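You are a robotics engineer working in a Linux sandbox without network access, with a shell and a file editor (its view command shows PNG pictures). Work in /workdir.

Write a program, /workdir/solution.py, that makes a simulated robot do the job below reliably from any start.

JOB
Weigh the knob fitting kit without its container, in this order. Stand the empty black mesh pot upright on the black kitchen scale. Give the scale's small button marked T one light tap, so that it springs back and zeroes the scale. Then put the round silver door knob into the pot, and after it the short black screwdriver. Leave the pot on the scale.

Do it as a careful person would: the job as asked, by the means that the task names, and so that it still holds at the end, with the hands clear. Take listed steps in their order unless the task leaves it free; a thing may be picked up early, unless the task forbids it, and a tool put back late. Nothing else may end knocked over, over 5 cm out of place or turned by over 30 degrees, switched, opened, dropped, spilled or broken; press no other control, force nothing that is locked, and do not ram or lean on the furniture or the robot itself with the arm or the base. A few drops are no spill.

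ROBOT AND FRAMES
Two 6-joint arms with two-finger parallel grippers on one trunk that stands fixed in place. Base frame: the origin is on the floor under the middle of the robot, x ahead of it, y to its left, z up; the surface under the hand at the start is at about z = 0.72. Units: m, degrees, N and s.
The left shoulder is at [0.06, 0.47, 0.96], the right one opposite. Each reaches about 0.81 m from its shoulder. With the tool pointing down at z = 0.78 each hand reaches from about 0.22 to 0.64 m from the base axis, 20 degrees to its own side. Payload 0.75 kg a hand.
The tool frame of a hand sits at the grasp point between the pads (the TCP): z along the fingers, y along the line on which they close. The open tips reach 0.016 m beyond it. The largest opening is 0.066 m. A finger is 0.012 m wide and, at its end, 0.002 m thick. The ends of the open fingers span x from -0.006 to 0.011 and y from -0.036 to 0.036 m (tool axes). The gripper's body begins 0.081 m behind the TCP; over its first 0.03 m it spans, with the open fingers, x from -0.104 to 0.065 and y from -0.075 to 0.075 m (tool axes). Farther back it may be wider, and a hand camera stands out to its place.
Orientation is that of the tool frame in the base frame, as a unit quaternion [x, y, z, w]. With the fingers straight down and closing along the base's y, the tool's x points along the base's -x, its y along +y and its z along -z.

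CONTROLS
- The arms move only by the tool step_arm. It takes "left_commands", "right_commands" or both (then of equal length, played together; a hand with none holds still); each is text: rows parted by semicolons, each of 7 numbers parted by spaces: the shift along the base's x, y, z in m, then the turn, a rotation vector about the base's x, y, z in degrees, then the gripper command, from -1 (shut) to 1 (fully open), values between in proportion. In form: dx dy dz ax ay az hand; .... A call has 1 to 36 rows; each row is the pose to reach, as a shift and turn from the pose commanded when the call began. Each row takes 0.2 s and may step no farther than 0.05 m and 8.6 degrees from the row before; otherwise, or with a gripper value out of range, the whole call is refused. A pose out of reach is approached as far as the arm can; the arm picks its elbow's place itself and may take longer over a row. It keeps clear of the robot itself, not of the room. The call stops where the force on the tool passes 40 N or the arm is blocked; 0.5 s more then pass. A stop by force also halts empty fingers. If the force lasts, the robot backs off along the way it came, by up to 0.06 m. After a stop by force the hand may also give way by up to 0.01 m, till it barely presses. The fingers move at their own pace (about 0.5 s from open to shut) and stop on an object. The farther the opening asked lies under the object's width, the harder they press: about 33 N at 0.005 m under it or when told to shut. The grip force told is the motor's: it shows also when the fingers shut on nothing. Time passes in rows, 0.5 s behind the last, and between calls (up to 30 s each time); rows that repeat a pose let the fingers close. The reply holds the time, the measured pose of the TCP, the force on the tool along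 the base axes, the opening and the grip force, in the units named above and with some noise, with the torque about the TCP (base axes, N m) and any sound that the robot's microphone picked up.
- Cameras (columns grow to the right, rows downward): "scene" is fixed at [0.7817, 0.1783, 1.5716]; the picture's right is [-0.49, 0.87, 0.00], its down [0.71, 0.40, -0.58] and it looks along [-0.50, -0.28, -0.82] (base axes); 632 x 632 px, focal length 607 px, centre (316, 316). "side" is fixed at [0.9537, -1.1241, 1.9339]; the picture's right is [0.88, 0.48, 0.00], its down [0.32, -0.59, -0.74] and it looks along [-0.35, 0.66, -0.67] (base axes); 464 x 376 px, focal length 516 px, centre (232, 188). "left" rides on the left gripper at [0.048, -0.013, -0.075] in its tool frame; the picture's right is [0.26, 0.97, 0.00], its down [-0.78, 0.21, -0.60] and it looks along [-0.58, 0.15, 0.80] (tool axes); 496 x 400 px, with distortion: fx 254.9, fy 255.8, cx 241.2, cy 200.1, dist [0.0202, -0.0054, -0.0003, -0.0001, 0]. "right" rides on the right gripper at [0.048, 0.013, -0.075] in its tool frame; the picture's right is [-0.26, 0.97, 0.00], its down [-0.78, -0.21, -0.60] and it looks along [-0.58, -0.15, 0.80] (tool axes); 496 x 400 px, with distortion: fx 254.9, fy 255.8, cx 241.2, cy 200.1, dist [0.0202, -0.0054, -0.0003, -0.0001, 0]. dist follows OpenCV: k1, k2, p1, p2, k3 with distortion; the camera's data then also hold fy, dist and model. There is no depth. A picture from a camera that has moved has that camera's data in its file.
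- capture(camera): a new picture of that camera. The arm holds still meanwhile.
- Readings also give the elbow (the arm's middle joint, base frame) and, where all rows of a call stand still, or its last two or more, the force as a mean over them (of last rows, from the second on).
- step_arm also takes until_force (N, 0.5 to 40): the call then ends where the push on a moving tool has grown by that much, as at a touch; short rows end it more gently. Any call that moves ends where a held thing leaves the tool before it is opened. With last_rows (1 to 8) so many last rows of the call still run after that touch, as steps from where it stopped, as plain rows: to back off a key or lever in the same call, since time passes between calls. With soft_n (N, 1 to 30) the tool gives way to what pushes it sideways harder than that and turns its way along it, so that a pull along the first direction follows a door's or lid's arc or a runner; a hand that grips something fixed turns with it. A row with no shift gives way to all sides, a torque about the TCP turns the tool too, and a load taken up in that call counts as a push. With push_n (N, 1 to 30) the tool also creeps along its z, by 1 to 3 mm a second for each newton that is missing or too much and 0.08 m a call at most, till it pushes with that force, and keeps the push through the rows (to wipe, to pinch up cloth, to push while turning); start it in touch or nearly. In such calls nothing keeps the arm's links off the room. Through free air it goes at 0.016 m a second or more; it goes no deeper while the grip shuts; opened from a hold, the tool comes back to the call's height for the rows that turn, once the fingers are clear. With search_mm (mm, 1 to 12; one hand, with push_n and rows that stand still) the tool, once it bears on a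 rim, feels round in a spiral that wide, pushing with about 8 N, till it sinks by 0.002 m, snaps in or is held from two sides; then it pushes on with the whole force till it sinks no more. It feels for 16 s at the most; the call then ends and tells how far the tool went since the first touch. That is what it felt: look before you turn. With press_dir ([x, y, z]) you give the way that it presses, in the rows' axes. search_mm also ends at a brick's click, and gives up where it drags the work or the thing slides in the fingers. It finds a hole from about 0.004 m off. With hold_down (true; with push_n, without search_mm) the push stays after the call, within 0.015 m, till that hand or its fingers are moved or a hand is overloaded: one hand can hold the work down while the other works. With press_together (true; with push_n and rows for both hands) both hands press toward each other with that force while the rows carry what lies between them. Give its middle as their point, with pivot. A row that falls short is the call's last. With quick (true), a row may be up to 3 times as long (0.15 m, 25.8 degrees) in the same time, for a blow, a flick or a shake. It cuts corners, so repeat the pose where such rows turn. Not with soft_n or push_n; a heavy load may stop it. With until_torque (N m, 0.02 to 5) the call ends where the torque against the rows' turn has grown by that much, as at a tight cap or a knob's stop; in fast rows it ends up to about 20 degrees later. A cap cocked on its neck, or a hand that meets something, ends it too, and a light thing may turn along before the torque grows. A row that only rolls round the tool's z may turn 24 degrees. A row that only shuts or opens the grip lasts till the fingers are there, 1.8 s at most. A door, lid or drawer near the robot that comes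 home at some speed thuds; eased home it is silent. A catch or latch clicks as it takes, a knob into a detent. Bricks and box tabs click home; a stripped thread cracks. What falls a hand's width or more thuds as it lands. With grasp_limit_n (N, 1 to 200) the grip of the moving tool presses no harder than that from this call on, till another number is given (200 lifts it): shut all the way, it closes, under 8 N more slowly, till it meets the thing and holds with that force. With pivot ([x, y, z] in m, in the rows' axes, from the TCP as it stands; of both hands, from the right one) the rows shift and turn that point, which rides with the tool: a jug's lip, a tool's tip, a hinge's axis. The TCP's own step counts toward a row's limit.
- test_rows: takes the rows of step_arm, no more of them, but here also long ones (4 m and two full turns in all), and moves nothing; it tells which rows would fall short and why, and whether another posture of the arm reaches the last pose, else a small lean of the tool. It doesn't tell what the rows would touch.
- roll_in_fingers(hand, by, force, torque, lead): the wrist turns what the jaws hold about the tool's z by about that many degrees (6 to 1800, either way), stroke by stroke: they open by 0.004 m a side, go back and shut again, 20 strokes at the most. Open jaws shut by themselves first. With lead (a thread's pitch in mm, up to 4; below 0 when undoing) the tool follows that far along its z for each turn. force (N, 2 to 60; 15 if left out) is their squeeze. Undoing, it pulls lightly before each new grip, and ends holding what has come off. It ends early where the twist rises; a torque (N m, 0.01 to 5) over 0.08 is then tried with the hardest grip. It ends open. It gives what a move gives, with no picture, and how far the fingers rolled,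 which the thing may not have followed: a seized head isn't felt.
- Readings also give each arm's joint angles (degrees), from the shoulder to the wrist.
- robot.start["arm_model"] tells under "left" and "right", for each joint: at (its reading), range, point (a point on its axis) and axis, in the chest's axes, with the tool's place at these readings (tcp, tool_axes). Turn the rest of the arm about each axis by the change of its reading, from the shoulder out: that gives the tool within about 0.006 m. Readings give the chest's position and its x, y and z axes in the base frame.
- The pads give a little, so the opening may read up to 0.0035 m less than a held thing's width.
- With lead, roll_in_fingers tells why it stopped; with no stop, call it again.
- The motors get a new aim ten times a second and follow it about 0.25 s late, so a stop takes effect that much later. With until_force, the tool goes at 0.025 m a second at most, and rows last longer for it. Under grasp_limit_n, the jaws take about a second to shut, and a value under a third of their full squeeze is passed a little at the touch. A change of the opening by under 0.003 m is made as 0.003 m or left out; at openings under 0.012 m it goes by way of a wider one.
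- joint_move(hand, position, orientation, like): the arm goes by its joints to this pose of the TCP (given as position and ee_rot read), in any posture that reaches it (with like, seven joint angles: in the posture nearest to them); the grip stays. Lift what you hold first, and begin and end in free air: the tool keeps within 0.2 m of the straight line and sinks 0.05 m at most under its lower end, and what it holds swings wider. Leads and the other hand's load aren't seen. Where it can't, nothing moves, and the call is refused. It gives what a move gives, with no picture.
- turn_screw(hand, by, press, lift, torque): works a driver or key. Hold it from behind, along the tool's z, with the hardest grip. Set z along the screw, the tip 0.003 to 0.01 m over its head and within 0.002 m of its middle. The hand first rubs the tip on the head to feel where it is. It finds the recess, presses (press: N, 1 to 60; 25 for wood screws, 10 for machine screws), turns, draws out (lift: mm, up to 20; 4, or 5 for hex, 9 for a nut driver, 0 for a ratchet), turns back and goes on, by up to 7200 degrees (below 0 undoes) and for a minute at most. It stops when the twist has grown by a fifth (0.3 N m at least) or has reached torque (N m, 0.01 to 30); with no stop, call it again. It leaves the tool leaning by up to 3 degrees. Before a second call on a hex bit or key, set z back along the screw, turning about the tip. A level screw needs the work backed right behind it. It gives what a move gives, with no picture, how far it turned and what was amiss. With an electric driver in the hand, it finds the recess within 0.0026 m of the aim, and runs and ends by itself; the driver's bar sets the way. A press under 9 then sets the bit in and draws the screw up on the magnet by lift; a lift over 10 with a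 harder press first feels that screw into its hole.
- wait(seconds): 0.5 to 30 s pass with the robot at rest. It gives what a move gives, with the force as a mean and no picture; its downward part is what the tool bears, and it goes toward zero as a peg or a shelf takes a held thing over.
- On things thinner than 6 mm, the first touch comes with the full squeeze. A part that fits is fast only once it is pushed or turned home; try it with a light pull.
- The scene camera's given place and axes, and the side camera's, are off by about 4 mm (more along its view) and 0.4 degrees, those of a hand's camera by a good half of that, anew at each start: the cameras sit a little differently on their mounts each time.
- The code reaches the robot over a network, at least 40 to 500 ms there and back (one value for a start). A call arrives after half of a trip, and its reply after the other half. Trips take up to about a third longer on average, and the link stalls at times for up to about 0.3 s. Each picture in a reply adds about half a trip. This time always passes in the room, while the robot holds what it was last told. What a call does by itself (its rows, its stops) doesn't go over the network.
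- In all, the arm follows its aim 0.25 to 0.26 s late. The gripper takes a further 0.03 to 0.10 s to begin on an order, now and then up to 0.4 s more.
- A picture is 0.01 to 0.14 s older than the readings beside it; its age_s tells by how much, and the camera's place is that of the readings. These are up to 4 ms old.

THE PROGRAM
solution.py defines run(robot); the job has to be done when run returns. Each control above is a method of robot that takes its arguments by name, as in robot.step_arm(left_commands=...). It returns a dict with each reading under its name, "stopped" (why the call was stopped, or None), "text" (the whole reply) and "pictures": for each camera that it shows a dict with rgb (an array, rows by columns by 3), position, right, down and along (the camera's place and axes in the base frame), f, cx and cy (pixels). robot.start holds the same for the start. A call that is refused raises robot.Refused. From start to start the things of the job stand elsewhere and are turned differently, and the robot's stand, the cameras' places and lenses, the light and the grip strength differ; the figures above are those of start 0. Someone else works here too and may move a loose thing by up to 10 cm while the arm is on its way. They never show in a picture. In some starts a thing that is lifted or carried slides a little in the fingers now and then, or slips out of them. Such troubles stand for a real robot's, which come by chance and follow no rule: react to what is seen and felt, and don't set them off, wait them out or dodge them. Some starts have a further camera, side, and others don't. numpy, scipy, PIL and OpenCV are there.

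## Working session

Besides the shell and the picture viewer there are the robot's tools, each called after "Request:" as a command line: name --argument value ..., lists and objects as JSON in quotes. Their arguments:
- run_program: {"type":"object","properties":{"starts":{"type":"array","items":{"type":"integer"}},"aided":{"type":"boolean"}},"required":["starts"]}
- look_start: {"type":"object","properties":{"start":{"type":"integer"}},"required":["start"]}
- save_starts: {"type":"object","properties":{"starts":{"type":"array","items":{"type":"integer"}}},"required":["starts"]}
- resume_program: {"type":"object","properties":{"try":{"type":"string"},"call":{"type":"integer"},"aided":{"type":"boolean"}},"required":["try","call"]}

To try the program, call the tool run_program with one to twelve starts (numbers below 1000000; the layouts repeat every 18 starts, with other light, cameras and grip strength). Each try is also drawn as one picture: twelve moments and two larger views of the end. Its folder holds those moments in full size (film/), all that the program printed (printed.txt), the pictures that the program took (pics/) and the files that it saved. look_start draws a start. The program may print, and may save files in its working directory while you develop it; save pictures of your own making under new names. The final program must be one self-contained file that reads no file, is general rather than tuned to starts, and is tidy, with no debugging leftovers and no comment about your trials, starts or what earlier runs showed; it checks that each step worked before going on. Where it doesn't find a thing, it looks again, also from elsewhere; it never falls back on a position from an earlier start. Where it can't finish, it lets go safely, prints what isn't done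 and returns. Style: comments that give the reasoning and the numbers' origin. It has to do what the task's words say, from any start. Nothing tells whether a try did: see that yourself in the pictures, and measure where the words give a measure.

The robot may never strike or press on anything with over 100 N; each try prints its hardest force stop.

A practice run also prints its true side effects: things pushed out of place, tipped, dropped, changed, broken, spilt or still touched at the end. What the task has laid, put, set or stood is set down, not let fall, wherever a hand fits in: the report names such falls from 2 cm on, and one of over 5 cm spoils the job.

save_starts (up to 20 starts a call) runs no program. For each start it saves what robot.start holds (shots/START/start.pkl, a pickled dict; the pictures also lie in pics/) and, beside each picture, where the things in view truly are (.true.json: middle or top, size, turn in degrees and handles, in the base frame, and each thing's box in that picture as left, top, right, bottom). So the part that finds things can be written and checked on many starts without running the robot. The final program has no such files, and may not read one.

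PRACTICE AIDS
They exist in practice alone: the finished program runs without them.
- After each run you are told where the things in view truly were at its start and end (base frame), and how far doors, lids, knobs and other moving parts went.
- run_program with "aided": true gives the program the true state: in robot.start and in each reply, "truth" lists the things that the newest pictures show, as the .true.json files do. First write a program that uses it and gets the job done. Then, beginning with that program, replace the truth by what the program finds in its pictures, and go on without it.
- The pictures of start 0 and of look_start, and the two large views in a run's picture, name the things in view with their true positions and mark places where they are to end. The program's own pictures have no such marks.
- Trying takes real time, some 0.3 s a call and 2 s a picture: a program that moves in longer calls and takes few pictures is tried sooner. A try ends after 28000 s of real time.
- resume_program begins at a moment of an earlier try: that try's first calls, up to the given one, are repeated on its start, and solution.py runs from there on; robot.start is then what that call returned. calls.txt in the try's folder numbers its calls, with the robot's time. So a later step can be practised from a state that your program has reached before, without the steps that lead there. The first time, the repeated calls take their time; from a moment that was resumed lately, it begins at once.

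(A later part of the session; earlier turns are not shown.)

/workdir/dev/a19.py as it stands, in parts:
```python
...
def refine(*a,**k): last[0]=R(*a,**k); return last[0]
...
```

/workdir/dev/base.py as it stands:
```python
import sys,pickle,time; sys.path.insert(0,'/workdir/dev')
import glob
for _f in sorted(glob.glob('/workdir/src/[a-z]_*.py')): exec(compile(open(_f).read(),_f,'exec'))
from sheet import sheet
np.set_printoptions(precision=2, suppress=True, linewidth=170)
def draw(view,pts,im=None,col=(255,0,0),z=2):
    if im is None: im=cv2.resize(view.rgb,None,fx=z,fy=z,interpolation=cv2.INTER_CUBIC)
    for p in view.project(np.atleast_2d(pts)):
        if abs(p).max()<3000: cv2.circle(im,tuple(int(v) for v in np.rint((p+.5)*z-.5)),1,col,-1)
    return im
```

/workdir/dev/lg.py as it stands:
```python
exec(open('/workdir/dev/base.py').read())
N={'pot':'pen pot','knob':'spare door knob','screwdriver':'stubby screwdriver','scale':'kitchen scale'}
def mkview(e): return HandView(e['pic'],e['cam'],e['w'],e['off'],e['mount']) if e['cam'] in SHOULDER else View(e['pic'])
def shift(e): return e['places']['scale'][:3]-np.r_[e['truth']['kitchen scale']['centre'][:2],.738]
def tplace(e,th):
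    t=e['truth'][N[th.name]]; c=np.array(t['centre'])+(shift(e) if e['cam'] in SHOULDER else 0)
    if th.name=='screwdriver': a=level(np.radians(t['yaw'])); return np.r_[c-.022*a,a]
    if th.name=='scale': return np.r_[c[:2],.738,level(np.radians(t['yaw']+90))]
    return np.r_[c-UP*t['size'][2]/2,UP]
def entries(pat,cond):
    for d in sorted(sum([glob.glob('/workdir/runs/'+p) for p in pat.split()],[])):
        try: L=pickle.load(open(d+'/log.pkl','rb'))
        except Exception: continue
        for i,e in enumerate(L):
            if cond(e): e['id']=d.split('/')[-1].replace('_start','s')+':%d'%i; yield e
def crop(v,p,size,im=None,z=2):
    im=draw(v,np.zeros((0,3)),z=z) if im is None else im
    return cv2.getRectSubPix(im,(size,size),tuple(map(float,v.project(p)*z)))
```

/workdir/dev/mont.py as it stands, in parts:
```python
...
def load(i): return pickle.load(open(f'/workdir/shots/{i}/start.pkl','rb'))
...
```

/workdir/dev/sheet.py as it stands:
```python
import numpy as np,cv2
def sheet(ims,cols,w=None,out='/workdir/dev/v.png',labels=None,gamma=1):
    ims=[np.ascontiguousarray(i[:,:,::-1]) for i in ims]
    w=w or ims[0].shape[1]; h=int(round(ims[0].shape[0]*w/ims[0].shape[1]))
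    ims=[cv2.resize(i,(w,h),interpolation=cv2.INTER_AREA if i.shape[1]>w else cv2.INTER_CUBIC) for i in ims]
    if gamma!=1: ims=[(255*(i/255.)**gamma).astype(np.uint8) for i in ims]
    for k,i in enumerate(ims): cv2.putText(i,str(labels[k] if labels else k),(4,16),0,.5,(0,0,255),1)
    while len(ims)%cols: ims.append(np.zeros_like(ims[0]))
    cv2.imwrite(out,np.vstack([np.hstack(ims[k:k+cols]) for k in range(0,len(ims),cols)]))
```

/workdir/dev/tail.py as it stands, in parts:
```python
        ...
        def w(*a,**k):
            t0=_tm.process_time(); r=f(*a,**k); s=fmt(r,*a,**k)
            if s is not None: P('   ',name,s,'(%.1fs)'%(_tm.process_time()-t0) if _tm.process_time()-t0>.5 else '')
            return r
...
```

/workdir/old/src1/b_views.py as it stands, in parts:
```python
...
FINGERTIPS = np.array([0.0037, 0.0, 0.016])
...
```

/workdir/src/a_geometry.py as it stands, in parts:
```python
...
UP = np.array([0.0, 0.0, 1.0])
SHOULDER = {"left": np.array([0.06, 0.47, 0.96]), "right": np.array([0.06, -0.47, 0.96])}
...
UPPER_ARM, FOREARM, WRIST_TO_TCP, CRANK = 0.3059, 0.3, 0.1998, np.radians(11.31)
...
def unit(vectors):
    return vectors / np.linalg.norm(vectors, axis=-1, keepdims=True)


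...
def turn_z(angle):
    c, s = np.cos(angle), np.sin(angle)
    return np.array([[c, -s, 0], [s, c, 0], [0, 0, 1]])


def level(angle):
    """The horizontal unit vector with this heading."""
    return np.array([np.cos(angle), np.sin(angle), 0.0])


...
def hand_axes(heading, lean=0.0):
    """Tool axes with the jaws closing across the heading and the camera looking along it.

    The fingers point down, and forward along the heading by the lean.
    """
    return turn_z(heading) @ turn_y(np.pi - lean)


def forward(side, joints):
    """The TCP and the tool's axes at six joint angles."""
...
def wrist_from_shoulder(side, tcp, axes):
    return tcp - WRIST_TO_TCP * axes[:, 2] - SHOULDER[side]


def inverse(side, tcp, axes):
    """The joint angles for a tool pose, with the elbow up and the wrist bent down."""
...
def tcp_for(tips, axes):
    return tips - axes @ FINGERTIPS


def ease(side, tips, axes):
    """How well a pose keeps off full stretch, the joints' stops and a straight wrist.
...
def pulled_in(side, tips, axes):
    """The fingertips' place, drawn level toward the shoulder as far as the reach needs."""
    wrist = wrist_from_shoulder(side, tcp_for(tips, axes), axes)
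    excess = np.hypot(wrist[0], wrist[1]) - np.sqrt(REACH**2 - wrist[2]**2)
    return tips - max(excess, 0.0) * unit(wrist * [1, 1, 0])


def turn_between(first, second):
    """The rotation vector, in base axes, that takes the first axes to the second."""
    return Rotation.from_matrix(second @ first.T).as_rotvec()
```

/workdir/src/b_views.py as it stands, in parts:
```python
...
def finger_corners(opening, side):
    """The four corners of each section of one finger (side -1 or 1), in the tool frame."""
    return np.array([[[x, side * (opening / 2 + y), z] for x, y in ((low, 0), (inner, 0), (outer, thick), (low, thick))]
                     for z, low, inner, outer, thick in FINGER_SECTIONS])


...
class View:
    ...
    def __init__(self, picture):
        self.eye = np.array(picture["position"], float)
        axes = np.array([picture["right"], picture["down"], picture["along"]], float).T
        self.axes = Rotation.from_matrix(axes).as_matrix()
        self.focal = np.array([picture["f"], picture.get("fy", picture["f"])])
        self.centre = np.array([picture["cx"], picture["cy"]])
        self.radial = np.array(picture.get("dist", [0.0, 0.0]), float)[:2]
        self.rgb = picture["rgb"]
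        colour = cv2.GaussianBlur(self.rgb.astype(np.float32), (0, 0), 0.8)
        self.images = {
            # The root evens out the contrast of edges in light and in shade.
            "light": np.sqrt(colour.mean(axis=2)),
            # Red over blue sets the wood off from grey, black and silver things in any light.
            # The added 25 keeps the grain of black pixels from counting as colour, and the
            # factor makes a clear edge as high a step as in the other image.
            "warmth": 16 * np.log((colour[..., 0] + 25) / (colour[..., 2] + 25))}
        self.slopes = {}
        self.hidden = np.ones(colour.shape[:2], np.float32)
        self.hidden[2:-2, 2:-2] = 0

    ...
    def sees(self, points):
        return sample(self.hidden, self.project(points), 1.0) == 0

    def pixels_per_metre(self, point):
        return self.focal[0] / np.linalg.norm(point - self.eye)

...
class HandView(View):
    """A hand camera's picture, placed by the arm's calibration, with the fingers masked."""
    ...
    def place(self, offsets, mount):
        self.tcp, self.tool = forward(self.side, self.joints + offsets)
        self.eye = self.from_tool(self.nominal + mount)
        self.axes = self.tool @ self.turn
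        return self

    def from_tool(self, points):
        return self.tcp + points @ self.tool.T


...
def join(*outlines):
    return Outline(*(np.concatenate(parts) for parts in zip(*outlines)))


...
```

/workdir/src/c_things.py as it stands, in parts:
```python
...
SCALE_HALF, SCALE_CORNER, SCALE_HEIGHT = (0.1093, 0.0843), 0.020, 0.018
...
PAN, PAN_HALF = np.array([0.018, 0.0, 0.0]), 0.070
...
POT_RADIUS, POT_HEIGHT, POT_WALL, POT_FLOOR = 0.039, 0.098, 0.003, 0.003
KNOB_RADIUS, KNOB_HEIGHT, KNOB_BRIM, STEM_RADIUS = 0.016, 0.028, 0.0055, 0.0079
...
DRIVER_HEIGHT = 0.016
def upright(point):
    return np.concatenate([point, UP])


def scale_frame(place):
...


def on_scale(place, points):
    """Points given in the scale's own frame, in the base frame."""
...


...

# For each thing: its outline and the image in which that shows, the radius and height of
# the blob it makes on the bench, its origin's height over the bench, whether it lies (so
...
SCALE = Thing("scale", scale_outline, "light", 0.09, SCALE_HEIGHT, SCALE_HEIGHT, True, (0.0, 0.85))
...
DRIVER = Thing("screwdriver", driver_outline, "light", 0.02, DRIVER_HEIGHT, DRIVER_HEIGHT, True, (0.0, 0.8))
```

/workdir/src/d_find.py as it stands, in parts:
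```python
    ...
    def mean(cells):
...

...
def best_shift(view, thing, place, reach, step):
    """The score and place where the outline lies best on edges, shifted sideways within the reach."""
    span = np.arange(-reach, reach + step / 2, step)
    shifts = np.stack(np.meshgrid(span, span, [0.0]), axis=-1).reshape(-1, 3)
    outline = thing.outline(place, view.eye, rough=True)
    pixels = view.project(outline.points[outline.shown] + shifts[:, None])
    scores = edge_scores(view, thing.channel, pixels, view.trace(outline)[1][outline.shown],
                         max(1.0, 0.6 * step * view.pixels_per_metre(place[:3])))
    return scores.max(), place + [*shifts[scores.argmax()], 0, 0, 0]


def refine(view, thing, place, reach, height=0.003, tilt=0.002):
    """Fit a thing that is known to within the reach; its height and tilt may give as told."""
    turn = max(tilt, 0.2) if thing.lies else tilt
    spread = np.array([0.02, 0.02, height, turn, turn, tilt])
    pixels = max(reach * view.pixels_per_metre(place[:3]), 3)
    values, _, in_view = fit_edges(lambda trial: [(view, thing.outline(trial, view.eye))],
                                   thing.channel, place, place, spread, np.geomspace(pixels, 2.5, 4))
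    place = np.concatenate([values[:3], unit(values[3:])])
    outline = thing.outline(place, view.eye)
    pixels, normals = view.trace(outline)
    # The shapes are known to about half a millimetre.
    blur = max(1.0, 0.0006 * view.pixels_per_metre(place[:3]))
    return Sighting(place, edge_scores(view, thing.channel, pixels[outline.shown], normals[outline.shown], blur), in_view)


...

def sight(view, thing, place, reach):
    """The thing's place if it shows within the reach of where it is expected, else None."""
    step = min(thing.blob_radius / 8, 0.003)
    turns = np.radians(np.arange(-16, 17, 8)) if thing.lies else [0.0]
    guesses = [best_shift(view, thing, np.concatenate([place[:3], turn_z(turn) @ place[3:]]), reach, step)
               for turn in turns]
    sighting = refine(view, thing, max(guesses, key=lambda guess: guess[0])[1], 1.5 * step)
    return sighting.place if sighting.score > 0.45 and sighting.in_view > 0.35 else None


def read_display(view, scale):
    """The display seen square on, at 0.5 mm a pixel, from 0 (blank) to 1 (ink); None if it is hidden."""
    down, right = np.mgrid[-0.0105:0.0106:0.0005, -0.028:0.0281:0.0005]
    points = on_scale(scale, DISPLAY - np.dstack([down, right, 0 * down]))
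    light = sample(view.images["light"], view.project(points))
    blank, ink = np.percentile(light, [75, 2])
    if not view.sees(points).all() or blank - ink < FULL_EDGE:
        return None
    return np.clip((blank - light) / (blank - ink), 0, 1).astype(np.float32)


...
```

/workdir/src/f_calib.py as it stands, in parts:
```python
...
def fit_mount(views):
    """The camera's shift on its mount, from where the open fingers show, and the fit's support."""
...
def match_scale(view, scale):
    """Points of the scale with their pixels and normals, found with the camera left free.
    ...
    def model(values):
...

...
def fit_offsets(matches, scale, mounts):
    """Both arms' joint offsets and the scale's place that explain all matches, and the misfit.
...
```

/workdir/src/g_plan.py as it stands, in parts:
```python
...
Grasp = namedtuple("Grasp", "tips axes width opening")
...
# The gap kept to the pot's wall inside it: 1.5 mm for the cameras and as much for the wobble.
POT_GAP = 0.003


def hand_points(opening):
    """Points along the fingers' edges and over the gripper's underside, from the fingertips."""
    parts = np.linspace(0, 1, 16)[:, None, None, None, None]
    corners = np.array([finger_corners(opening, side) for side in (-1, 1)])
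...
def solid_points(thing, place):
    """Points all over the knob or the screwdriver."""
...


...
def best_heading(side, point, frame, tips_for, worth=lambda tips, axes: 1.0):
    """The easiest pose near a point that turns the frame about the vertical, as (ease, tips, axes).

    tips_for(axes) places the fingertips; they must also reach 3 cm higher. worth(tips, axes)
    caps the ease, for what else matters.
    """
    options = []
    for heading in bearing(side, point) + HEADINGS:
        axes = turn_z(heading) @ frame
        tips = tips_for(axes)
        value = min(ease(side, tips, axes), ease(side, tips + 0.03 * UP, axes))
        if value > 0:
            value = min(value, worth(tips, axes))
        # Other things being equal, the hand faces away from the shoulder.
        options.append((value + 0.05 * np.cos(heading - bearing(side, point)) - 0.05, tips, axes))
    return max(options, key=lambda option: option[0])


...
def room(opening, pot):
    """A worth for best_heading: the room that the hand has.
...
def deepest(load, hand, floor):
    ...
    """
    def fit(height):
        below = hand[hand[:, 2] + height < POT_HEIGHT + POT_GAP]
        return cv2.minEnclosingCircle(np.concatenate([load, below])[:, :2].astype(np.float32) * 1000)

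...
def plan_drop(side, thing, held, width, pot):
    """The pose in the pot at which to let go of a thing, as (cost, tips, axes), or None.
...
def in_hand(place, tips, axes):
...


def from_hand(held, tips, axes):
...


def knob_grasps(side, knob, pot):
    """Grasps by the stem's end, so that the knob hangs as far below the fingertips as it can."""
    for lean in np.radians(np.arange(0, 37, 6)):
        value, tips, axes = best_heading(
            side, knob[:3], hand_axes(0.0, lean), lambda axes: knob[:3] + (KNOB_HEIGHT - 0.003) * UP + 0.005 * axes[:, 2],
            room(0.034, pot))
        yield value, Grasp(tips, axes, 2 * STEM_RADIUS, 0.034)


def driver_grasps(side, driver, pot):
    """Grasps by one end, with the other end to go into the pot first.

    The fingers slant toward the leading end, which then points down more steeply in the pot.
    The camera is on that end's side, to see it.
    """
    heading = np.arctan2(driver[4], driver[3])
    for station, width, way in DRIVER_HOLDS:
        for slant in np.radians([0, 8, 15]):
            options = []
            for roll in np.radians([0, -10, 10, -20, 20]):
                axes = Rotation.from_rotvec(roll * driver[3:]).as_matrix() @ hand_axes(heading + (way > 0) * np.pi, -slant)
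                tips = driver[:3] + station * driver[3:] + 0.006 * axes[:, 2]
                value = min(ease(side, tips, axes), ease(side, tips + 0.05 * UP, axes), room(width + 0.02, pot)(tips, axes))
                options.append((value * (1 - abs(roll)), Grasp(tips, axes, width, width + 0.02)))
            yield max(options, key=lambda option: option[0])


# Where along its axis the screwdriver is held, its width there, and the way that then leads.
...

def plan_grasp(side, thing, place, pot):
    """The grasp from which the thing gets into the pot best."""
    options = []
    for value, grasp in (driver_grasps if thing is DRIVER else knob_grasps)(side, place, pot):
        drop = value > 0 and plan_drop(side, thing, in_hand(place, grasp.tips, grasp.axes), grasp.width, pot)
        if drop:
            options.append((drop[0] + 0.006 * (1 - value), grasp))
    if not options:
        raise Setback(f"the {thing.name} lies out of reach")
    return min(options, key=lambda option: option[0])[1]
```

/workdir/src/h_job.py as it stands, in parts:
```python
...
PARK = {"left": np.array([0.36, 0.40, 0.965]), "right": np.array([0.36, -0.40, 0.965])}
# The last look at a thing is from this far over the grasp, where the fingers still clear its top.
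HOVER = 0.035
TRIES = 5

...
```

```bash
cd /workdir; python3 - <<'E'
def sub(f,a,b):
    s=open(f).read(); assert s.count(a)==1,(f,a,s.count(a)); open(f,'w').write(s.replace(a,b))
f='src/g_plan.py'
s=open(f).read()
i=s.index('def driver_grasps('); j=s.index('def plan_grasp(')
s=s[:i]+'''def driver_grasps(side, driver, pot):
    """Grasps across the handle's thickest part, for the tip to go into the pot first.

    The fingers slant toward the tip, which then points down more steeply in the pot.
    """
    heading = np.arctan2(driver[4], driver[3])
    for turn, lean in np.radians([(180, 0), (180, -8), (180, -15), (0, 5), (0, 15), (0, 25)]):
        options = []
        for roll in np.radians([0, -8, 8, -16, 16]):
            axes = Rotation.from_rotvec(roll * driver[3:]).as_matrix() @ hand_axes(heading + turn, lean)
            # The fingertips pass the axis by 10 mm and stay 5 mm over the bench.
            tips = driver[:3] - 0.008 * driver[3:] + 0.010 * axes[:, 2]
            value = min(ease(side, tips, axes), ease(side, tips + HOVER * UP, axes), room(0.054, pot)(tips, axes))
            options.append((value * (1 - 2 * abs(roll)), Grasp(tips, axes, 0.0345, 0.054)))
        yield max(options, key=lambda option: option[0])


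'''+s[j:]
s=s.replace('''POT_GAP = 0.003
''','''POT_GAP = 0.003
# By how much the jaws open beyond a thing's width to let go of it in the pot.
RELEASE = 0.005
# The last look at a thing is from this far over the grasp, where the fingers still clear its top.
HOVER = 0.035
''')
s=s.replace("ease(side, tips + 0.03 * UP, axes))","ease(side, tips + HOVER * UP, axes))").replace("they must also reach 3 cm higher","they must also reach the hover over that")
s=s.replace('''    def fit(height):
        below''','''    # What is this far from the fingertips stays outside the pot.
    hand = hand[np.linalg.norm(hand[:, :2], axis=1) < 3 * POT_RADIUS]

    def fit(height):
        below''')
s=s.replace("(KNOB_HEIGHT - 0.003) * UP + 0.005 * axes[:, 2]","(KNOB_HEIGHT - 0.003) * UP + 0.008 * axes[:, 2]")
open(f,'w').write(s)
sub('src/h_job.py','''# The last look at a thing is from this far over the grasp, where the fingers still clear its top.
HOVER = 0.035
''','')
E
cat > dev/p2.py <<'E'
exec(open('/workdir/dev/base.py').read())
def desc(side,tips,axes): q=np.degrees(inverse(side,tcp_for(tips,axes),axes)); return 'l%d%s q%d,%d,%d e%.1f'%(np.degrees(np.arccos(-axes[2,2])),'A' if axes[2,0]<0 else 'B',q[3],q[4],q[5],ease(side,tips,axes))
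for sc,pos in(((.45,-.1),(.4,.15)),((.5,-.05),(.57,.12)),((.4,0),(.32,.3)),((.45,0),(.5,.25)),((.45,-.1),(.52,.03))):
    spot=on_scale(np.r_[sc,.738,1,0,0],PAN); pot=upright(spot+.025*unit((SHOULDER['left']-spot)*[1,1,0])); print(sc,pos)
    for yaw in range(-180,180,30):
        pl=np.r_[pos,.736,level(np.radians(yaw))]; t0=time.time(); th=DRIVER
        try:
            g=plan_grasp('left',th,pl,pot); h=in_hand(pl,g.tips,g.axes); c,tp,ax=plan_drop('left',th,h,g.width,pot); p2=from_hand(h,tp,ax)
            print('   ',yaw,'%s > %s fall %d depth %d tilt %d t%.1f'%(desc('left',g.tips,g.axes),desc('left',tp,ax),(solid_points(th,p2)[:,2].min()-.741)*1e3,(.836-tp[2])*1e3,np.degrees(np.arccos(abs(p2[5]))),time.time()-t0))
        except Setback as e: print('   ',yaw,e)
E
OMP_NUM_THREADS=1 python3 dev/p2.py
```

```text
(0.45, -0.1) (0.4, 0.15)
    -180 l14B q-10,67,-33 e1.0 > l54A q61,34,-81 e0.9 fall 26 depth 4 tilt 20 t0.1
    -150 l14B q-16,57,-56 e1.0 > l54A q-61,34,81 e0.9 fall 26 depth 4 tilt 21 t0.1
    -120 l14B q-21,45,-80 e0.9 > l54A q61,34,-81 e0.9 fall 26 depth 4 tilt 21 t0.1
    -90 l14B q-22,33,-109 e0.6 > l54A q61,34,-81 e0.9 fall 26 depth 4 tilt 20 t0.1
    -60 l14B q-12,24,-150 e0.2 > l54A q61,34,-81 e0.9 fall 26 depth 4 tilt 20 t0.1
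    -30 l14B q9,23,155 e0.1 > l54A q61,34,-81 e0.9 fall 26 depth 4 tilt 20 t0.1
    0 l14B q21,32,113 e0.6 > l54A q61,34,-81 e0.9 fall 26 depth 4 tilt 20 t0.1
    30 l14B q21,44,83 e0.9 > l54A q61,34,-81 e0.9 fall 26 depth 4 tilt 20 t0.1
    60 l14B q16,56,59 e1.0 > l54A q61,34,-81 e0.9 fall 26 depth 4 tilt 20 t0.1
    90 l14B q10,66,36 e1.0 > l54A q61,34,-81 e0.9 fall 26 depth 4 tilt 20 t0.1
    120 l14B q3,72,13 e1.0 > l54A q61,34,-81 e0.9 fall 26 depth 4 tilt 21 t0.1
    150 l14B q-3,72,-10 e1.0 > l54A q61,34,-81 e0.9 fall 26 depth 4 tilt 20 t0.1
(0.5, -0.05) (0.57, 0.12)
    -180 the screwdriver lies out of reach
    -150 l16A q-14,59,126 e0.1 > l57B q64,50,87 e0.8 fall 35 depth -1 tilt 27 t0.1
    -120 l16A q-5,48,91 e0.8 > l57B q64,50,87 e0.8 fall 35 depth -1 tilt 27 t0.1
    -90 l16A q-11,51,65 e0.9 > l57B q-64,50,-87 e0.8 fall 30 depth -1 tilt 18 t0.1
    -60 l15A q-8,53,32 e0.8 > l57B q-64,50,-87 e0.8 fall 30 depth -1 tilt 17 t0.1
    -30 l15A q1,50,-5 e1.0 > l57B q-64,50,-87 e0.8 fall 30 depth -1 tilt 17 t0.0
    0 l14B q11,55,136 e0.3 > l54A q-58,51,86 e0.9 fall 26 depth 4 tilt 20 t0.1
    30 l16A q13,55,-76 e0.6 > l57B q-64,50,-87 e0.8 fall 30 depth -1 tilt 17 t0.1
    60 l16A q8,51,-102 e0.7 > l57B q64,50,87 e0.8 fall 35 depth -1 tilt 27 t0.1
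    90 the screwdriver lies out of reach
    120 the screwdriver lies out of reach
    150 the screwdriver lies out of reach
(0.4, 0) (0.32, 0.3)
    -180 l14B q-9,46,-20 e1.0 > l54A q-74,45,112 e0.6 fall 26 depth 4 tilt 20 t0.1
    -150 l14B q-18,40,-38 e1.0 > l54A q-74,45,112 e0.6 fall 26 depth 4 tilt 21 t0.1
    -120 l14B q-29,31,-55 e0.9 > l54A q-74,45,112 e0.6 fall 26 depth 4 tilt 21 t0.1
    -90 l14B q-42,20,-71 e0.2 > l54A q-74,45,112 e0.6 fall 26 depth 4 tilt 20 t0.1
    -60 l16A q-49,20,83 e0.1 > l57B q59,77,66 e0.9 fall 30 depth -1 tilt 17 t0.1
    -30 l16A q38,27,-48 e0.6 > l57B q59,77,66 e0.9 fall 35 depth -1 tilt 27 t0.1
    0 l16A q45,22,-86 e0.3 > l57B q59,77,66 e0.9 fall 30 depth -1 tilt 18 t0.1
    30 l14B q39,23,68 e0.3 > l54A q-74,45,112 e0.6 fall 26 depth 4 tilt 20 t0.1
    60 l14B q27,33,51 e1.0 > l54A q-74,45,112 e0.6 fall 26 depth 4 tilt 20 t0.1
    90 l14B q16,41,34 e1.0 > l54A q-74,45,112 e0.6 fall 26 depth 4 tilt 20 t0.1
    120 l14B q7,47,16 e1.0 > l54A q-74,45,112 e0.6 fall 26 depth 4 tilt 21 t0.1
    150 l14B q0,48,-1 e1.0 > l54A q-74,45,112 e0.6 fall 26 depth 4 tilt 20 t0.1
(0.45, 0) (0.5, 0.25)
    -180 l14B q-6,76,-21 e1.0 > l54A q-70,46,105 e0.7 fall 26 depth 4 tilt 20 t0.1
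    -150 l14B q-12,68,-45 e1.0 > l54A q-70,46,105 e0.7 fall 26 depth 4 tilt 21 t0.1
    -120 l14B q-17,56,-68 e1.0 > l54A q-70,46,105 e0.7 fall 26 depth 4 tilt 21 t0.1
    -90 l14B q-20,43,-94 e0.8 > l54A q-70,46,105 e0.7 fall 26 depth 4 tilt 20 t0.1
    -60 l15A q-16,32,50 e1.0 > l57B q65,63,71 e0.8 fall 30 depth -1 tilt 17 t0.1
    -30 l15A q-2,27,5 e0.6 > l57B q65,63,71 e0.8 fall 30 depth -1 tilt 17 t0.1
    0 l15A q14,30,-41 e0.9 > l57B q65,63,71 e0.8 fall 30 depth -1 tilt 17 t0.1
    30 l15A q20,41,-77 e1.0 > l57B q65,63,71 e0.8 fall 30 depth -1 tilt 17 t0.1
    60 l14B q18,53,74 e1.0 > l54A q-70,46,105 e0.7 fall 26 depth 4 tilt 20 t0.1
    90 l14B q13,65,50 e1.0 > l54A q-70,46,105 e0.7 fall 26 depth 4 tilt 20 t0.1
    120 l14B q7,74,26 e1.0 > l54A q-70,46,105 e0.7 fall 26 depth 4 tilt 21 t0.1
    150 l14B q0,78,2 e1.0 > l54A q-70,46,105 e0.7 fall 26 depth 4 tilt 20 t0.1
(0.45, -0.1) (0.52, 0.03)
    -180 the screwdriver lies out of reach
    -150 the screwdriver lies out of reach
    -120 l15A q4,54,-106 e0.1 > l54A q-61,34,81 e0.9 fall 35 depth 4 tilt 36 t0.0
    -90 the screwdriver lies out of reach
    -60 l14B q-5,54,-159 e0.1 > l54A q61,34,-81 e0.9 fall 26 depth 4 tilt 20 t0.0
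    -30 l14B q4,54,162 e0.0 > l54A q61,34,-81 e0.9 fall 26 depth 4 tilt 20 t0.1
    0 the screwdriver lies out of reach
    30 the screwdriver lies out of reach
    60 the screwdriver lies out of reach
    90 the screwdriver lies out of reach
    120 the screwdriver lies out of reach
    150 the screwdriver lies out of reach
```

```bash
cd /workdir; cat > dev/j2.py <<'E'
exec(open('/workdir/dev/base.py').read())
R=[[e for e in pickle.load(open(d+'/joints.pkl','rb')) if e['side']==s] for d in sorted(glob.glob('runs/'+sys.argv[1])) for s in SHOULDER]
def feats(e):
    q=e['q']; tcp,ax=forward(e['side'],q); w=wrist_from_shoulder(e['side'],tcp,ax); return UPPER_ARM*np.sin(q[1]+CRANK),np.hypot(*w[:2])
def sim(model,g0,g1,gains=np.ones(6)):
    E=[];W=[]
    for run in R:
        learn=np.zeros((2,6))
        for e in run:
            L=np.radians(model(e))+learn; way=e['way']; lag=e['q']-e['c']; pred=np.where(way>0,L[1],np.where(way<0,L[0],e['q0']-e['c0']))
            E.append(forward(e['side'],e['q'])[0]-forward(e['side'],e['c']+pred)[0]); W.append(way[1])
            s=np.clip(lag-pred,-.02,.02)*(way!=0)*gains
            if e['who'].split('<')[0] not in('lower',): learn+=s*(g0+g1*np.array([way<0,way>0]))
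    E=np.array(E)*1e3;W=np.array(W); return 'up %s down %s still %s z99 %.1f'%(*[np.sqrt((E[W==w]**2).mean(0)).round(1) for w in(-1,1,0)],np.percentile(abs(E[:,2]),99))
m0=lambda e:[[0.15, 2.3, 0.7, 0.15, 0.25, 0.15], [-0.15, 0.0, 0.0, -0.15, -0.25, -0.15]]
def m1(e):
    el,wr=feats(e); return [[0.17,1.0+4*el+1.6*wr,.85,.1,.25,.15],[-.17,.19,0,-.1,-.25,-.1]]
def m2(e):
    el,wr=feats(e); return [[0.17,1.5+5*el,.85,.1,.25,.15],[-.17,.19,0,-.1,-.25,-.1]]
for m in(m0,m1,m2):
    for g in((0,0),(.3,.3),(.1,.2),(0,.15),(.05,.1),(.15,0)): print(m.__name__,g,sim(m,*g))
J=[e for r in R for e in r]
for lo,hi in((0,.3),(.3,1),(1,3),(3,10),(10,99)):
  for j in(1,2):
    o=''
    for w in(-1,1):
        y=[np.degrees(e['q'][j]-e['c'][j])-m1(e)[(w+1)//2][j] for e in J if e['way'][j]==w and lo<abs(np.degrees(e['c'][j]+np.radians(m1(e)[(w+1)//2][j])-e['q0'][j]))<=hi]; o+=' | n%d %.2f +- %.2f'%(len(y),np.mean(y),np.std(y))
    print(j,lo,hi,o)
E
OMP_NUM_THREADS=1 python3 dev/j2.py '010_*'
```

```text
<lambda> (0, 0) up [1.5 1.4 6. ] down [1.9 2.2 7.2] still [1.7 1.8 3. ] z99 28.5
<lambda> (0.3, 0.3) up [1.6 1.8 6.2] down [1.3 1.4 3.2] still [0.9 0.7 1.4] z99 13.5
<lambda> (0.1, 0.2) up [1.5 1.7 5.8] down [1.4 1.5 4.3] still [1.1 1.  1.8] z99 15.3
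<lambda> (0, 0.15) up [1.4 1.5 5.5] down [1.6 1.8 5.6] still [1.3 1.3 2.3] z99 21.2
<lambda> (0.05, 0.1) up [1.4 1.5 5.7] down [1.6 1.8 5.6] still [1.3 1.3 2.3] z99 21.4
<lambda> (0.15, 0) up [1.4 1.7 6.6] down [1.6 1.8 5.6] still [1.3 1.4 2.3] z99 22.6
m1 (0, 0) up [1.2 1.1 1.9] down [1.9 2.3 7.2] still [1.7 1.7 3. ] z99 30.5
m1 (0.3, 0.3) up [1.4 1.7 3.8] down [1.3 1.4 3.1] still [0.9 0.7 1.4] z99 10.4
m1 (0.1, 0.2) up [1.3 1.6 3.1] down [1.4 1.5 4.2] still [1.1 1.  1.8] z99 14.6
m1 (0, 0.15) up [1.2 1.3 2.1] down [1.6 1.8 5.4] still [1.3 1.2 2.3] z99 21.3
m1 (0.05, 0.1) up [1.2 1.4 2.6] down [1.6 1.8 5.4] still [1.2 1.2 2.3] z99 21.1
m1 (0.15, 0) up [1.3 1.5 4.3] down [1.5 1.8 5.3] still [1.2 1.2 2.2] z99 20.7
m2 (0, 0) up [1.3 1.1 2.3] down [1.9 2.3 7.2] still [1.7 1.7 3. ] z99 30.5
m2 (0.3, 0.3) up [1.5 1.7 3.9] down [1.3 1.4 3.1] still [0.9 0.7 1.4] z99 10.5
m2 (0.1, 0.2) up [1.3 1.6 3.2] down [1.4 1.5 4.2] still [1.1 1.  1.8] z99 14.9
m2 (0, 0.15) up [1.2 1.4 2.4] down [1.6 1.8 5.4] still [1.3 1.2 2.3] z99 21.3
m2 (0.05, 0.1) up [1.2 1.4 2.9] down [1.6 1.8 5.4] still [1.2 1.2 2.3] z99 21.2
m2 (0.15, 0) up [1.3 1.6 4.6] down [1.5 1.8 5.3] still [1.2 1.2 2.2] z99 21.0
1 0 0.3  | n7 0.08 +- 0.12 | n17 0.32 +- 0.16
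2 0 0.3  | n21 -0.27 +- 0.30 | n11 0.14 +- 0.30
1 0.3 1  | n13 0.00 +- 0.34 | n22 -0.00 +- 0.40
2 0.3 1  | n19 -0.08 +- 0.30 | n48 -0.10 +- 0.43
1 1 3  | n17 0.01 +- 0.29 | n53 -0.41 +- 0.78
2 1 3  | n20 0.26 +- 0.57 | n29 -0.32 +- 0.57
1 3 10  | n37 0.17 +- 0.26 | n35 0.03 +- 0.28
2 3 10  | n16 0.04 +- 0.67 | n45 -0.00 +- 0.39
1 10 99  | n65 0.03 +- 0.29 | n72 -0.01 +- 0.37
2 10 99  | n47 0.10 +- 0.72 | n70 -0.04 +- 0.41
```

```bash
cd /workdir; cat >> dev/j2.py <<'E'
print()
for d in sorted(glob.glob('runs/'+sys.argv[1])):
  for e in pickle.load(open(d+'/joints.pkl','rb')):
    if e['way'][1]==1 and abs(np.degrees(e['q']-e['c'])[1]-.19)>.75: print(d[5:],e['n'],e['who'][:30],e['rows'],e['way'][1:3],'moved',np.degrees(e['q']-e['q0'])[1:3],'lag',np.degrees(e['q']-e['c'])[1:3],'miss',(e['miss']*1e3).round(1))
E
OMP_NUM_THREADS=1 python3 dev/j2.py '010_*' | sed -n '/^$/,$p'
```

```text
010_start0 107 put_in<attempt 1 [1 1] moved [-0.02  0.14] lag [-0.74 -0.41] miss [ 2.4 -2.4  8.7]
010_start0 108 put_in<attempt 1 [1 1] moved [ 0.12 -0.32] lag [-0.94 -0.83] miss [ 2.  -1.9  8.6]
010_start0 109 put_in<attempt 1 [1 1] moved [-0.03  0.25] lag [-1.21 -0.87] miss [ 2.2 -2.3  8.3]
010_start0 110 put_in<attempt 1 [1 1] moved [-0.05  0.02] lag [-1.52 -0.99] miss [ 2.1 -1.9  8.1]
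010_start0 111 put_in<attempt 1 [1 1] moved [-0.21  0.51] lag [-2.02 -0.61] miss [ 1.2 -1.4  7.4]
010_start0 112 put_in<attempt 1 [ 1 -1] moved [ 0.39 -1.  ] lag [-2.05 -0.1 ] miss [ 0.9 -1.2  6.8]
010_start0 113 put_in<attempt 1 [1 1] moved [0.04 0.83] lag [-2.19 -0.8 ] miss [ 0.8 -1.7  3.7]
010_start1 14 travel<study_scale<calibrate<a 12 [ 1 -1] moved [ 37.53 -44.54] lag [ 1.65 -1.34] miss [ 2.   4.5 -3.8]
010_start1 30 travel<stand_pot<attempt 19 [1 1] moved [ 22.49 -45.22] lag [ 0.97 -0.82] miss [-0.6  1.7 -0.2]
010_start3 148 put_in<attempt 3 [ 1 -1] moved [ 1.05 -0.59] lag [-0.63  0.37] miss [ 2.4 -3.2 11.1]
010_start3 149 put_in<attempt 1 [1 1] moved [ 0.15 -0.08] lag [-0.99 -0.49] miss [ 2.7 -3.7 10.9]
010_start3 150 put_in<attempt 1 [1 1] moved [0.   0.11] lag [-1.4  -0.66] miss [ 2.8 -3.6 10.7]
010_start3 151 put_in<attempt 1 [1 1] moved [0.07 0.02] lag [-1.74 -0.85] miss [ 2.8 -3.3  9.5]
010_start3 152 put_in<attempt 1 [1 1] moved [ 0.08 -0.02] lag [-2.04 -1.07] miss [ 2.6 -3.   8.2]
010_start3 153 put_in<attempt 1 [1 1] moved [ 0.54 -0.02] lag [-1.82 -1.31] miss [ 1.9 -1.9  3.1]
010_start5 66 travel<put_in<attempt 18 [ 1 -1] moved [ 18.69 -55.79] lag [-0.58  2.82] miss [-1.7 -0.4  0.4]
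```

```bash
cd /workdir; sed -i "s/^R=\[\[e for e in pickle.load(open(d+'\/joints.pkl','rb')) if e\['side'\]==s\]/R=[[e for e in pickle.load(open(d+'\/joints.pkl','rb')) if e['side']==s and not (e['who'].startswith('put_in') and e['load']=='screwdriver')]/" dev/j2.py; OMP_NUM_THREADS=1 python3 dev/j2.py '010_*' | grep ^m1
```

```text
m1 (0, 0) up [1.2 1.1 1.9] down [1.2 1.3 2.4] still [1.1 1.  2.2] z99 6.9
m1 (0.3, 0.3) up [1.4 1.5 2.4] down [1.3 1.3 2.2] still [0.8 0.7 1.4] z99 6.8
m1 (0.1, 0.2) up [1.2 1.3 2.1] down [1.2 1.3 2.2] still [0.9 0.8 1.7] z99 6.2
m1 (0, 0.15) up [1.2 1.2 2. ] down [1.2 1.3 2.2] still [1.  0.9 1.9] z99 6.1
m1 (0.05, 0.1) up [1.2 1.2 1.9] down [1.2 1.2 2.2] still [1.  0.9 1.9] z99 5.8
m1 (0.15, 0) up [1.2 1.2 1.9] down [1.2 1.2 2.2] still [0.9 0.9 1.8] z99 5.6
```

```bash
cd /workdir; cat > dev/a20.py <<'E'
exec(open('/workdir/dev/base.py').read())
for st in(1,8,14):
    L=pickle.load(open(f'runs/008_start{st}/log.pkl','rb')); T={t['name']:t for e in L for t in e['truth']}; scale=np.r_[T['kitchen scale']['centre'][:2],.738,1,0,0]
    mk=lambda e,o=np.zeros(6),m=np.zeros(3):HandView(e['pic'],e['cam'],e['w'],o,m); M=[];mo={}
    for side in SHOULDER:
        E=[e for e in L if e['cam']==side]; mo[side]=fit_mount([mk(e) for e in E[:3]])[0]; M+=[match_scale(mk(e,m=mo[side]),scale) for e in E[1:3]]
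    off,sc,err=fit_offsets(M,scale,mo)
    for side in SHOULDER:
        o=''
        for e in L:
            if e['cam']!=side: continue
            v=mk(e,off[side],mo[side])
            if e['tag']=='btn': s=refine(v,SCALE,sc,.005); o+=' close z %.1f'%((s.place-sc)[2]*1e3)
            if e['tag']=='press':
                now=[t for t in e['truth'] if 'tare' in t['name']][0]['now']; low=v.from_tool(finger_corners(0,1)[0])[:,2].min()
                if .0002<now: o+=' | touch %.1f now %.1f'%((low+now-.741)*1e3,now*1e3)
        print(st,side,o)
E
OMP_NUM_THREADS=1 python3 dev/a20.py; for s in 0 1 2 3 4 5; do grep -A1 "right zero_scale" runs/010_start$s/o.txt | grep refine; done
```

```text
1 left  close z -1.0 close z -0.3 | touch -1.6 now 1.2
1 right  close z 0.7 close z 0.1 | touch -0.5 now 0.4 | touch -0.4 now 1.0
8 left  close z 0.5 close z -0.4 | touch -1.7 now 0.7 | touch -2.0 now 2.0
8 right  close z 0.6 close z -0.5 | touch -0.6 now 0.8 | touch -0.6 now 1.8
14 left  close z 0.6 close z 0.9 | touch -0.8 now 0.6 | touch -1.0 now 2.0
14 right  close z -0.2 close z 0.0 | touch -0.4 now 1.1
 52  75.1     refine scale s0.79 v0.48 [-1.3  1.2  0.3] a1 tilt0 
 45  69.8     refine scale s0.85 v0.52 [-0.5  3.2 -0.2] a1 tilt0 
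 44  60.9     refine scale s0.87 v0.53 [ 0.3  0.9 -0.8] a1 tilt0 
 45  57.0     refine scale s0.88 v0.53 [-0.1  1.2 -1.1] a0 tilt0 
 56  74.2     refine scale s0.88 v0.53 [-0.2  1.2 -1.6] a0 tilt0 
 46  79.2     refine scale s0.82 v0.50 [-0.6  0.9 -0.9] a0 tilt0 
 46  79.3     refine scale s0.65 v0.41 [-1.2  1.6  0.1] a0 tilt0 
```

```bash
cd /workdir; cat > src/e_arm.py <<'E'


# ---------------------------------------------------------------- arms

MAX_OPENING = 0.066
# Joint errors under this are left alone: the motors wobble by about as much.
JOINT_SLACK = np.radians([0.05, 0.15, 0.15, 0.2, 0.15, 0.3])


class Setback(Exception):
    """A step went wrong in a way that another try may mend."""


def friction_lag(joints):
    """What the joints rest short of their aim after moving the negative (first row) and the positive way.

    Measured as reading less command, in degrees. The shoulder's friction grows with what it lifts.
    """
    elbow = UPPER_ARM * np.sin(joints[1] + CRANK)
    wrist = elbow + FOREARM * np.sin(joints[1] + joints[2])
    return np.radians([[0.17, 1.0 + 4.0 * elbow + 1.6 * wrist, 0.85, 0.1, 0.25, 0.15],
                       [-0.17, 0.19, 0.0, -0.1, -0.25, -0.1]])


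class Arm:
    """One arm, steered by its fingertips' true place, with its joints' friction fed forward."""

    def __init__(self, robot, side):
        self.robot, self.side = robot, side
        self.offsets = np.zeros(6)   # true joint angles less their readings
        self.mount = np.zeros(3)     # true camera place less the given one, in tool axes
        self.sag = np.zeros(6)       # what the joints have lately lagged beyond their friction
        self.opening = MAX_OPENING
        self.note(robot.start)
        # Rows count from the pose last commanded, which no reply tells: None while it isn't known.
        self.command = None
        self.goal = self.pose()

    def note(self, reply):
        axes = Rotation.from_quat(reply[self.side + "_ee_rot"]).as_matrix()
        self.joints = inverse(self.side, np.array(reply[self.side + "_position"]), axes)
        self.width = reply[self.side + "_grip_width"]
        self.heard = str(reply.get("heard") or "")

    def pose(self):
        """Where the fingertips and the tool's axes truly are."""
        tcp, axes = forward(self.side, self.joints + self.offsets)
        return tcp + axes @ FINGERTIPS, axes

    def miss(self):
        """Where the fingertips are from where they were sent."""
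        return self.pose()[0] - self.goal[0]

    def joints_for(self, tips, axes):
        return inverse(self.side, tcp_for(tips, axes), axes)

    def route(self, start, end):
        """Poses along a straight line between two, a row apart, starting and ending gently.

        The hand turns as it would if the joints went evenly: so the wrist never straightens
        on the way, and its last joint keeps off its stops. Rows of more than 24 mm or 5 degrees
        on average would put so much torque on the motors that it counts as a collision.
        """
        first, last = self.joints_for(*start), self.joints_for(*end)
        count = int(max(np.linalg.norm(end[0] - start[0]) / 0.024, np.abs(last - first).max() / np.radians(5))) + 2
        parts = (1 - np.cos(np.pi * np.arange(1, count) / count)) / 2
        return [(start[0] + part * (end[0] - start[0]), forward(self.side, first + part * (last - first))[1])
                for part in parts] + [end]

    def commands_for(self, poses):
        """The commands that bring the fingertips to these poses, and the joints' readings then."""
        wanted = self.joints.copy()
        lag = self.joints - inverse(self.side, *self.command)
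        commands = []
        for pose in poses:
            change = self.joints_for(*pose) - self.offsets - wanted
            moves = np.abs(change) > JOINT_SLACK
            wanted[moves] += change[moves]
            lag = np.where(moves, np.where(change < 0, *friction_lag(wanted)) + self.sag, lag)
            joints = wanted - lag
            joints[2] = max(joints[2], CRANK + np.radians(12))   # never quite stretched
            commands.append(forward(self.side, joints))
        return commands, wanted

    def play(self, rows):
        """Send rows of shifts and turns; tells why the call ended early, or None."""
        grip = 2 * self.opening / MAX_OPENING - 1
        text = ";".join(" ".join(f"{value:.5f}" for value in (*row, grip)) for row in rows)
        reply = self.robot.step_arm(**{self.side + "_commands": text})
        self.note(reply)
        return reply["stopped"] or ("a pose was out of reach" if "out of reach" in reply["text"] else None)

    def send(self, commands):
        """Play the commands, in as many rows and calls as they need."""
        path, last = [], self.command
        for tcp, axes in commands:
            # A row may step 0.05 m and 8.6 degrees, so longer steps are split.
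            turn = turn_between(last[1], axes)
            count = int(max(np.linalg.norm(tcp - last[0]) / 0.049, np.linalg.norm(turn) / 0.148)) + 1
            path += [(last[0] + part * (tcp - last[0]), Rotation.from_rotvec(part * turn).as_matrix() @ last[1])
                     for part in np.arange(1, count + 1) / count]
            last = (tcp, axes)
        for first in range(0, len(path), 36):
            batch, start, self.command = path[first:first + 36], self.command, None
            stopped = self.play([[*(tcp - start[0]), *np.degrees(turn_between(start[1], axes))] for tcp, axes in batch])
            if stopped:
                raise Setback(f"the {self.side} arm {stopped}")
            self.command = batch[-1]

    def follow(self, poses):
        """Go through these poses in one sweep."""
        commands, wanted = self.commands_for(poses)
        self.send(commands)
        self.goal = poses[-1]
        # Only a little of each error is taken up, since most of it is wobble.
        self.sag += 0.15 * np.clip(self.joints - wanted, -0.01, 0.01)

    def settle(self, within):
        """In free air: correct until the fingertips are within this distance of their goal."""
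        for _ in range(4):
            if np.linalg.norm(self.miss()) < within:
                break
            self.follow([self.goal])

    def lift(self, height):
        tips, axes = self.goal
        self.follow(self.route(self.goal, (pulled_in(self.side, tips + height * UP, axes), axes)))

    def lower(self, tips):
        """Go down in a line, in ever shorter steps; False if something bore the hand or its load first.

        The force readings are mostly friction, so a touch is told by the hand's lagging.
        In free air it ends within 4 mm of its goal; 6 mm are a push of about 12 N.
        """
        (start, axes), drop = self.goal, self.goal[0][2] - tips[2]
        for height in (0.085, 0.068, 0.052, 0.037, 0.025, 0.016, 0.009, 0.004, 0.0):
            if height < drop - 0.004:
                self.follow([(tips + height / drop * (start - tips), axes)])
                if self.miss()[2] > 0.006:
                    self.follow([(self.pose()[0], axes)])
                    return False
        return True

    def transfer(self, tips, axes):
        """Swing through free air by the joints; after that the command is known exactly."""
        joints = self.joints_for(tips, axes) - self.offsets
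        command = forward(self.side, joints - friction_lag(joints).mean(axis=0))
        # The left arm's joints count mirrored, and the readings hold a third joint that is fixed.
        mirror = [-1, 1, 1, -1, 1, -1] if self.side == "left" else 1
        self.command = None
        self.note(self.robot.joint_move(
            hand=self.side, position=command[0].tolist(),
            orientation=Rotation.from_matrix(command[1]).as_quat().tolist(),
            like=np.insert(np.degrees(joints * mirror), 2, 0.0).tolist()))
        self.command, self.goal = command, (tips, axes)

    def regain(self, height):
        """After a stop: go straight up into free air by plain shifts, and take a known command."""
        tips, axes = self.pose()
        target = pulled_in(self.side, np.array([*tips[:2], max(height, tips[2])]), axes)
        count = int(np.linalg.norm(target - tips) / 0.015) + 1
        self.play([[*(part * (target - tips)), 0, 0, 0] for part in np.arange(1, count + 1) / count])
        self.transfer(target, axes)

    def grip(self, opening):
        """Set the jaws and wait for them; a row that only moves them lasts till they are there."""
        self.opening = opening
        self.send([self.command] * 2)
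E
python3 - <<'E'
def sub(f,a,b):
    s=open(f).read(); assert s.count(a)==1,(f,a,s.count(a)); open(f,'w').write(s.replace(a,b))
f='src/b_views.py'
sub(f,'''        self.images = {
''','''        self.scale = None   # the scale's place, once it is known
        self.images = {
''')
sub(f,'''            # Red over blue''','''            # The logarithm brings out black things against the black scale.
            "shadows": 10 * np.log(colour.mean(axis=2) + 10),
            # Red over blue''')
f='src/c_things.py'
s=open(f).read(); i=s.index('# For each thing: its outline')
s=s[:i]+'''# For each thing: its outline, the image in which that shows and the least score that proves it
# (midway between true and false finds), the radius and height of the blob it makes on the bench,
# its origin's height over the bench, whether it lies (so that its heading counts), and the
# range of its brightness over that of the wood around it.
Thing = namedtuple("Thing", "name outline channel proof blob_radius blob_height height lies shade")
SCALE = Thing("scale", scale_outline, "light", 0.5, 0.09, SCALE_HEIGHT, SCALE_HEIGHT, True, (0.0, 0.85))
POT = Thing("pot", pot_outline, "shadows", 0.3, POT_RADIUS, 0.003, 0.0, False, (0.0, 0.85))
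KNOB = Thing("knob", knob_outline, "warmth", 0.45, KNOB_RADIUS, 0.012, 0.0, False, (0.7, 1.5))
DRIVER = Thing("screwdriver", driver_outline, "light", 0.5, 0.02, DRIVER_HEIGHT, DRIVER_HEIGHT, True, (0.0, 0.8))


def outline_in(view, thing, place, rough=False):
    """A thing's outline in a view. Against the scale's top, even black things show lighter."""
    outline = thing.outline(place, view.eye, rough)
    if thing is SCALE or view.scale is None:
        return outline
    rays = outline.points - view.eye
    behind = view.eye + rays * (view.scale[2] - view.eye[2]) / rays[:, 2:]
    dark = (np.abs((behind - view.scale[:3]) @ scale_frame(view.scale))[:, :2] < SCALE_HALF).all(axis=1)
    return outline._replace(rising=np.where(dark[:, None], -outline.rising, outline.rising))
'''
open(f,'w').write(s)
f='src/d_find.py'
sub(f,"outline = thing.outline(place, view.eye, rough=True)","outline = outline_in(view, thing, place, rough=True)")
sub(f,"[(view, thing.outline(trial, view.eye))]","[(view, outline_in(view, thing, trial))]")
sub(f,"    outline = thing.outline(place, view.eye)\n","    outline = outline_in(view, thing, place)\n")
s=open(f).read(); i=s.index('def sight('); j=s.index('def read_display')
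s=s[:i]+'''def sight(view, thing, place, reach):
    """The thing's place if it shows within the reach of where it is expected, else None."""
    step = 3 / view.pixels_per_metre(place[:3])
    # From one turn to the next, a lying thing's far end moves by about a step.
    turns = np.arange(-0.25, 0.25, step / 0.05) if thing.lies else [0.0]
    guesses = [best_shift(view, thing, np.concatenate([place[:3] + rise * UP, turn_z(turn) @ place[3:]]), reach, step)
               for turn in turns for rise in (-0.003, 0.0, 0.003)]
    best = max((refine(view, thing, guess, 1.5 * step) for _, guess in sorted(guesses, key=lambda guess: -guess[0])[:2]),
               key=lambda sighting: sighting.score)
    return best.place if best.score > thing.proof and best.in_view > 0.35 else None


'''+s[j:]
open(f,'w').write(s)
E
cat > dev/a21.py <<'E'
exec(open('/workdir/dev/lg.py').read())
rng=np.random.default_rng(0); R=refine; last=[]
def refine(*a,**k): last.append(R(*a,**k)); return last[-1]
def S(v,th,p,r): last.clear(); sight(v,th,p,r); return max(last,key=lambda s:s.score)
res={}
for e in entries(sys.argv[1],lambda e:e['tag'].startswith(('inspect','close_in'))):
    v=mkview(e); v.scale=e['places']['scale']
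    for th in(POT,KNOB,DRIVER):
        t=e['truth'].get(N[th.name]); p=tplace(e,th) if t else None
        if not t or t['tilt']>3 or (th is not POT and p[2]-shift(e)[2]>.737+(th is DRIVER)*.003): continue
        d=np.linalg.norm(p[:3]-v.eye)
        if d>.33 or v.sees(th.outline(p,v.eye).points).mean()<.55: continue
        t0=time.time(); q=p+np.r_[.007*level(rng.uniform(0,7)),0,0,0]; q[3:]=turn_z(rng.uniform(-.15,.15))@q[3:]; s=S(v,th,q,.01); t0=time.time()-t0
        f=S(v,th,p+np.r_[.04*level(rng.uniform(0,7)),0,0,0],.01).score
        res.setdefault((th.name,e['tag'][:7],'near' if v.eye[2]<.93 else 'far'),[]).append((s.score,f,*((s.place-p)[:3]*1e3),np.degrees(np.arccos(min(1,s.place[3:]@p[3:]))),t0))
        if s.score<th.proof+.07 or f>th.proof-.07: print(e['id'],th.name,e['tag'][:8],'d%.2f s%.2f v%.2f false %.2f'%(d,s.score,s.in_view,f))
for k,a in res.items(): a=np.array(a); print(k,len(a),'score min %.2f med %.2f false max %.2f'%(a[:,0].min(),np.median(a[:,0]),a[:,1].max()),'err mean',a[:,2:6].mean(0).round(1),'max',abs(a[:,2:6]).max(0).round(1),'t%.2f'%a[:,6].max())
E
OMP_NUM_THREADS=1 python3 dev/a21.py '010_*'
```

```text
010s3:35 screwdriver close_in d0.13 s0.55 v0.84 false 0.07
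010s3:37 screwdriver close_in d0.14 s0.55 v0.84 false 0.44
010s3:39 screwdriver close_in d0.14 s0.55 v0.87 false 0.01
010s3:41 screwdriver close_in d0.14 s0.54 v0.87 false 0.08
010s3:43 screwdriver close_in d0.13 s0.56 v0.87 false 0.02
010s3:45 screwdriver close_in d0.14 s0.56 v0.87 false 0.01
010s3:47 screwdriver close_in d0.14 s0.46 v0.81 false 0.45
010s3:49 screwdriver close_in d0.14 s0.45 v0.80 false -0.01
010s3:50 pot close_in d0.32 s0.36 v1.00 false 0.06
('pot', 'close_i', 'far') 9 score min 0.36 med 0.87 false max 0.16 err mean [ 1.   0.2 -0.5  0. ] max [2.3 1.3 1.9 0. ] t0.25
('pot', 'close_i', 'near') 3 score min 0.66 med 0.81 false max 0.09 err mean [ 0.9  0.  -0.9  0. ] max [1.7 1.1 3.5 0. ] t0.25
('pot', 'inspect', 'far') 29 score min 0.45 med 0.64 false max 0.17 err mean [ 0.9  0.9 -1.1  0. ] max [2.2 2.8 2.4 0. ] t0.26
('knob', 'close_i', 'far') 6 score min 0.69 med 0.77 false max 0.02 err mean [ 0.2 -0.3 -2.9  0. ] max [2.4 1.9 3.6 0. ] t0.21
('knob', 'close_i', 'near') 6 score min 0.57 med 0.68 false max 0.01 err mean [-0.3  0.7  0.   0. ] max [2.4 2.3 2.  0. ] t0.22
('screwdriver', 'close_i', 'far') 17 score min 0.67 med 0.75 false max 0.41 err mean [-0.1  0.3 -2.   3.9] max [3.5 3.  5.6 5.8] t0.36
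('screwdriver', 'close_i', 'near') 15 score min 0.45 med 0.56 false max 0.45 err mean [ 1.8  1.9 -0.3  2.8] max [ 6.4 11.9  3.1 10.8] t0.44
('screwdriver', 'inspect', 'far') 1 score min 0.76 med 0.76 false max 0.22 err mean [-4.2 -0.7 -0.9  1.4] max [4.2 0.7 0.9 1.4] t0.31
```

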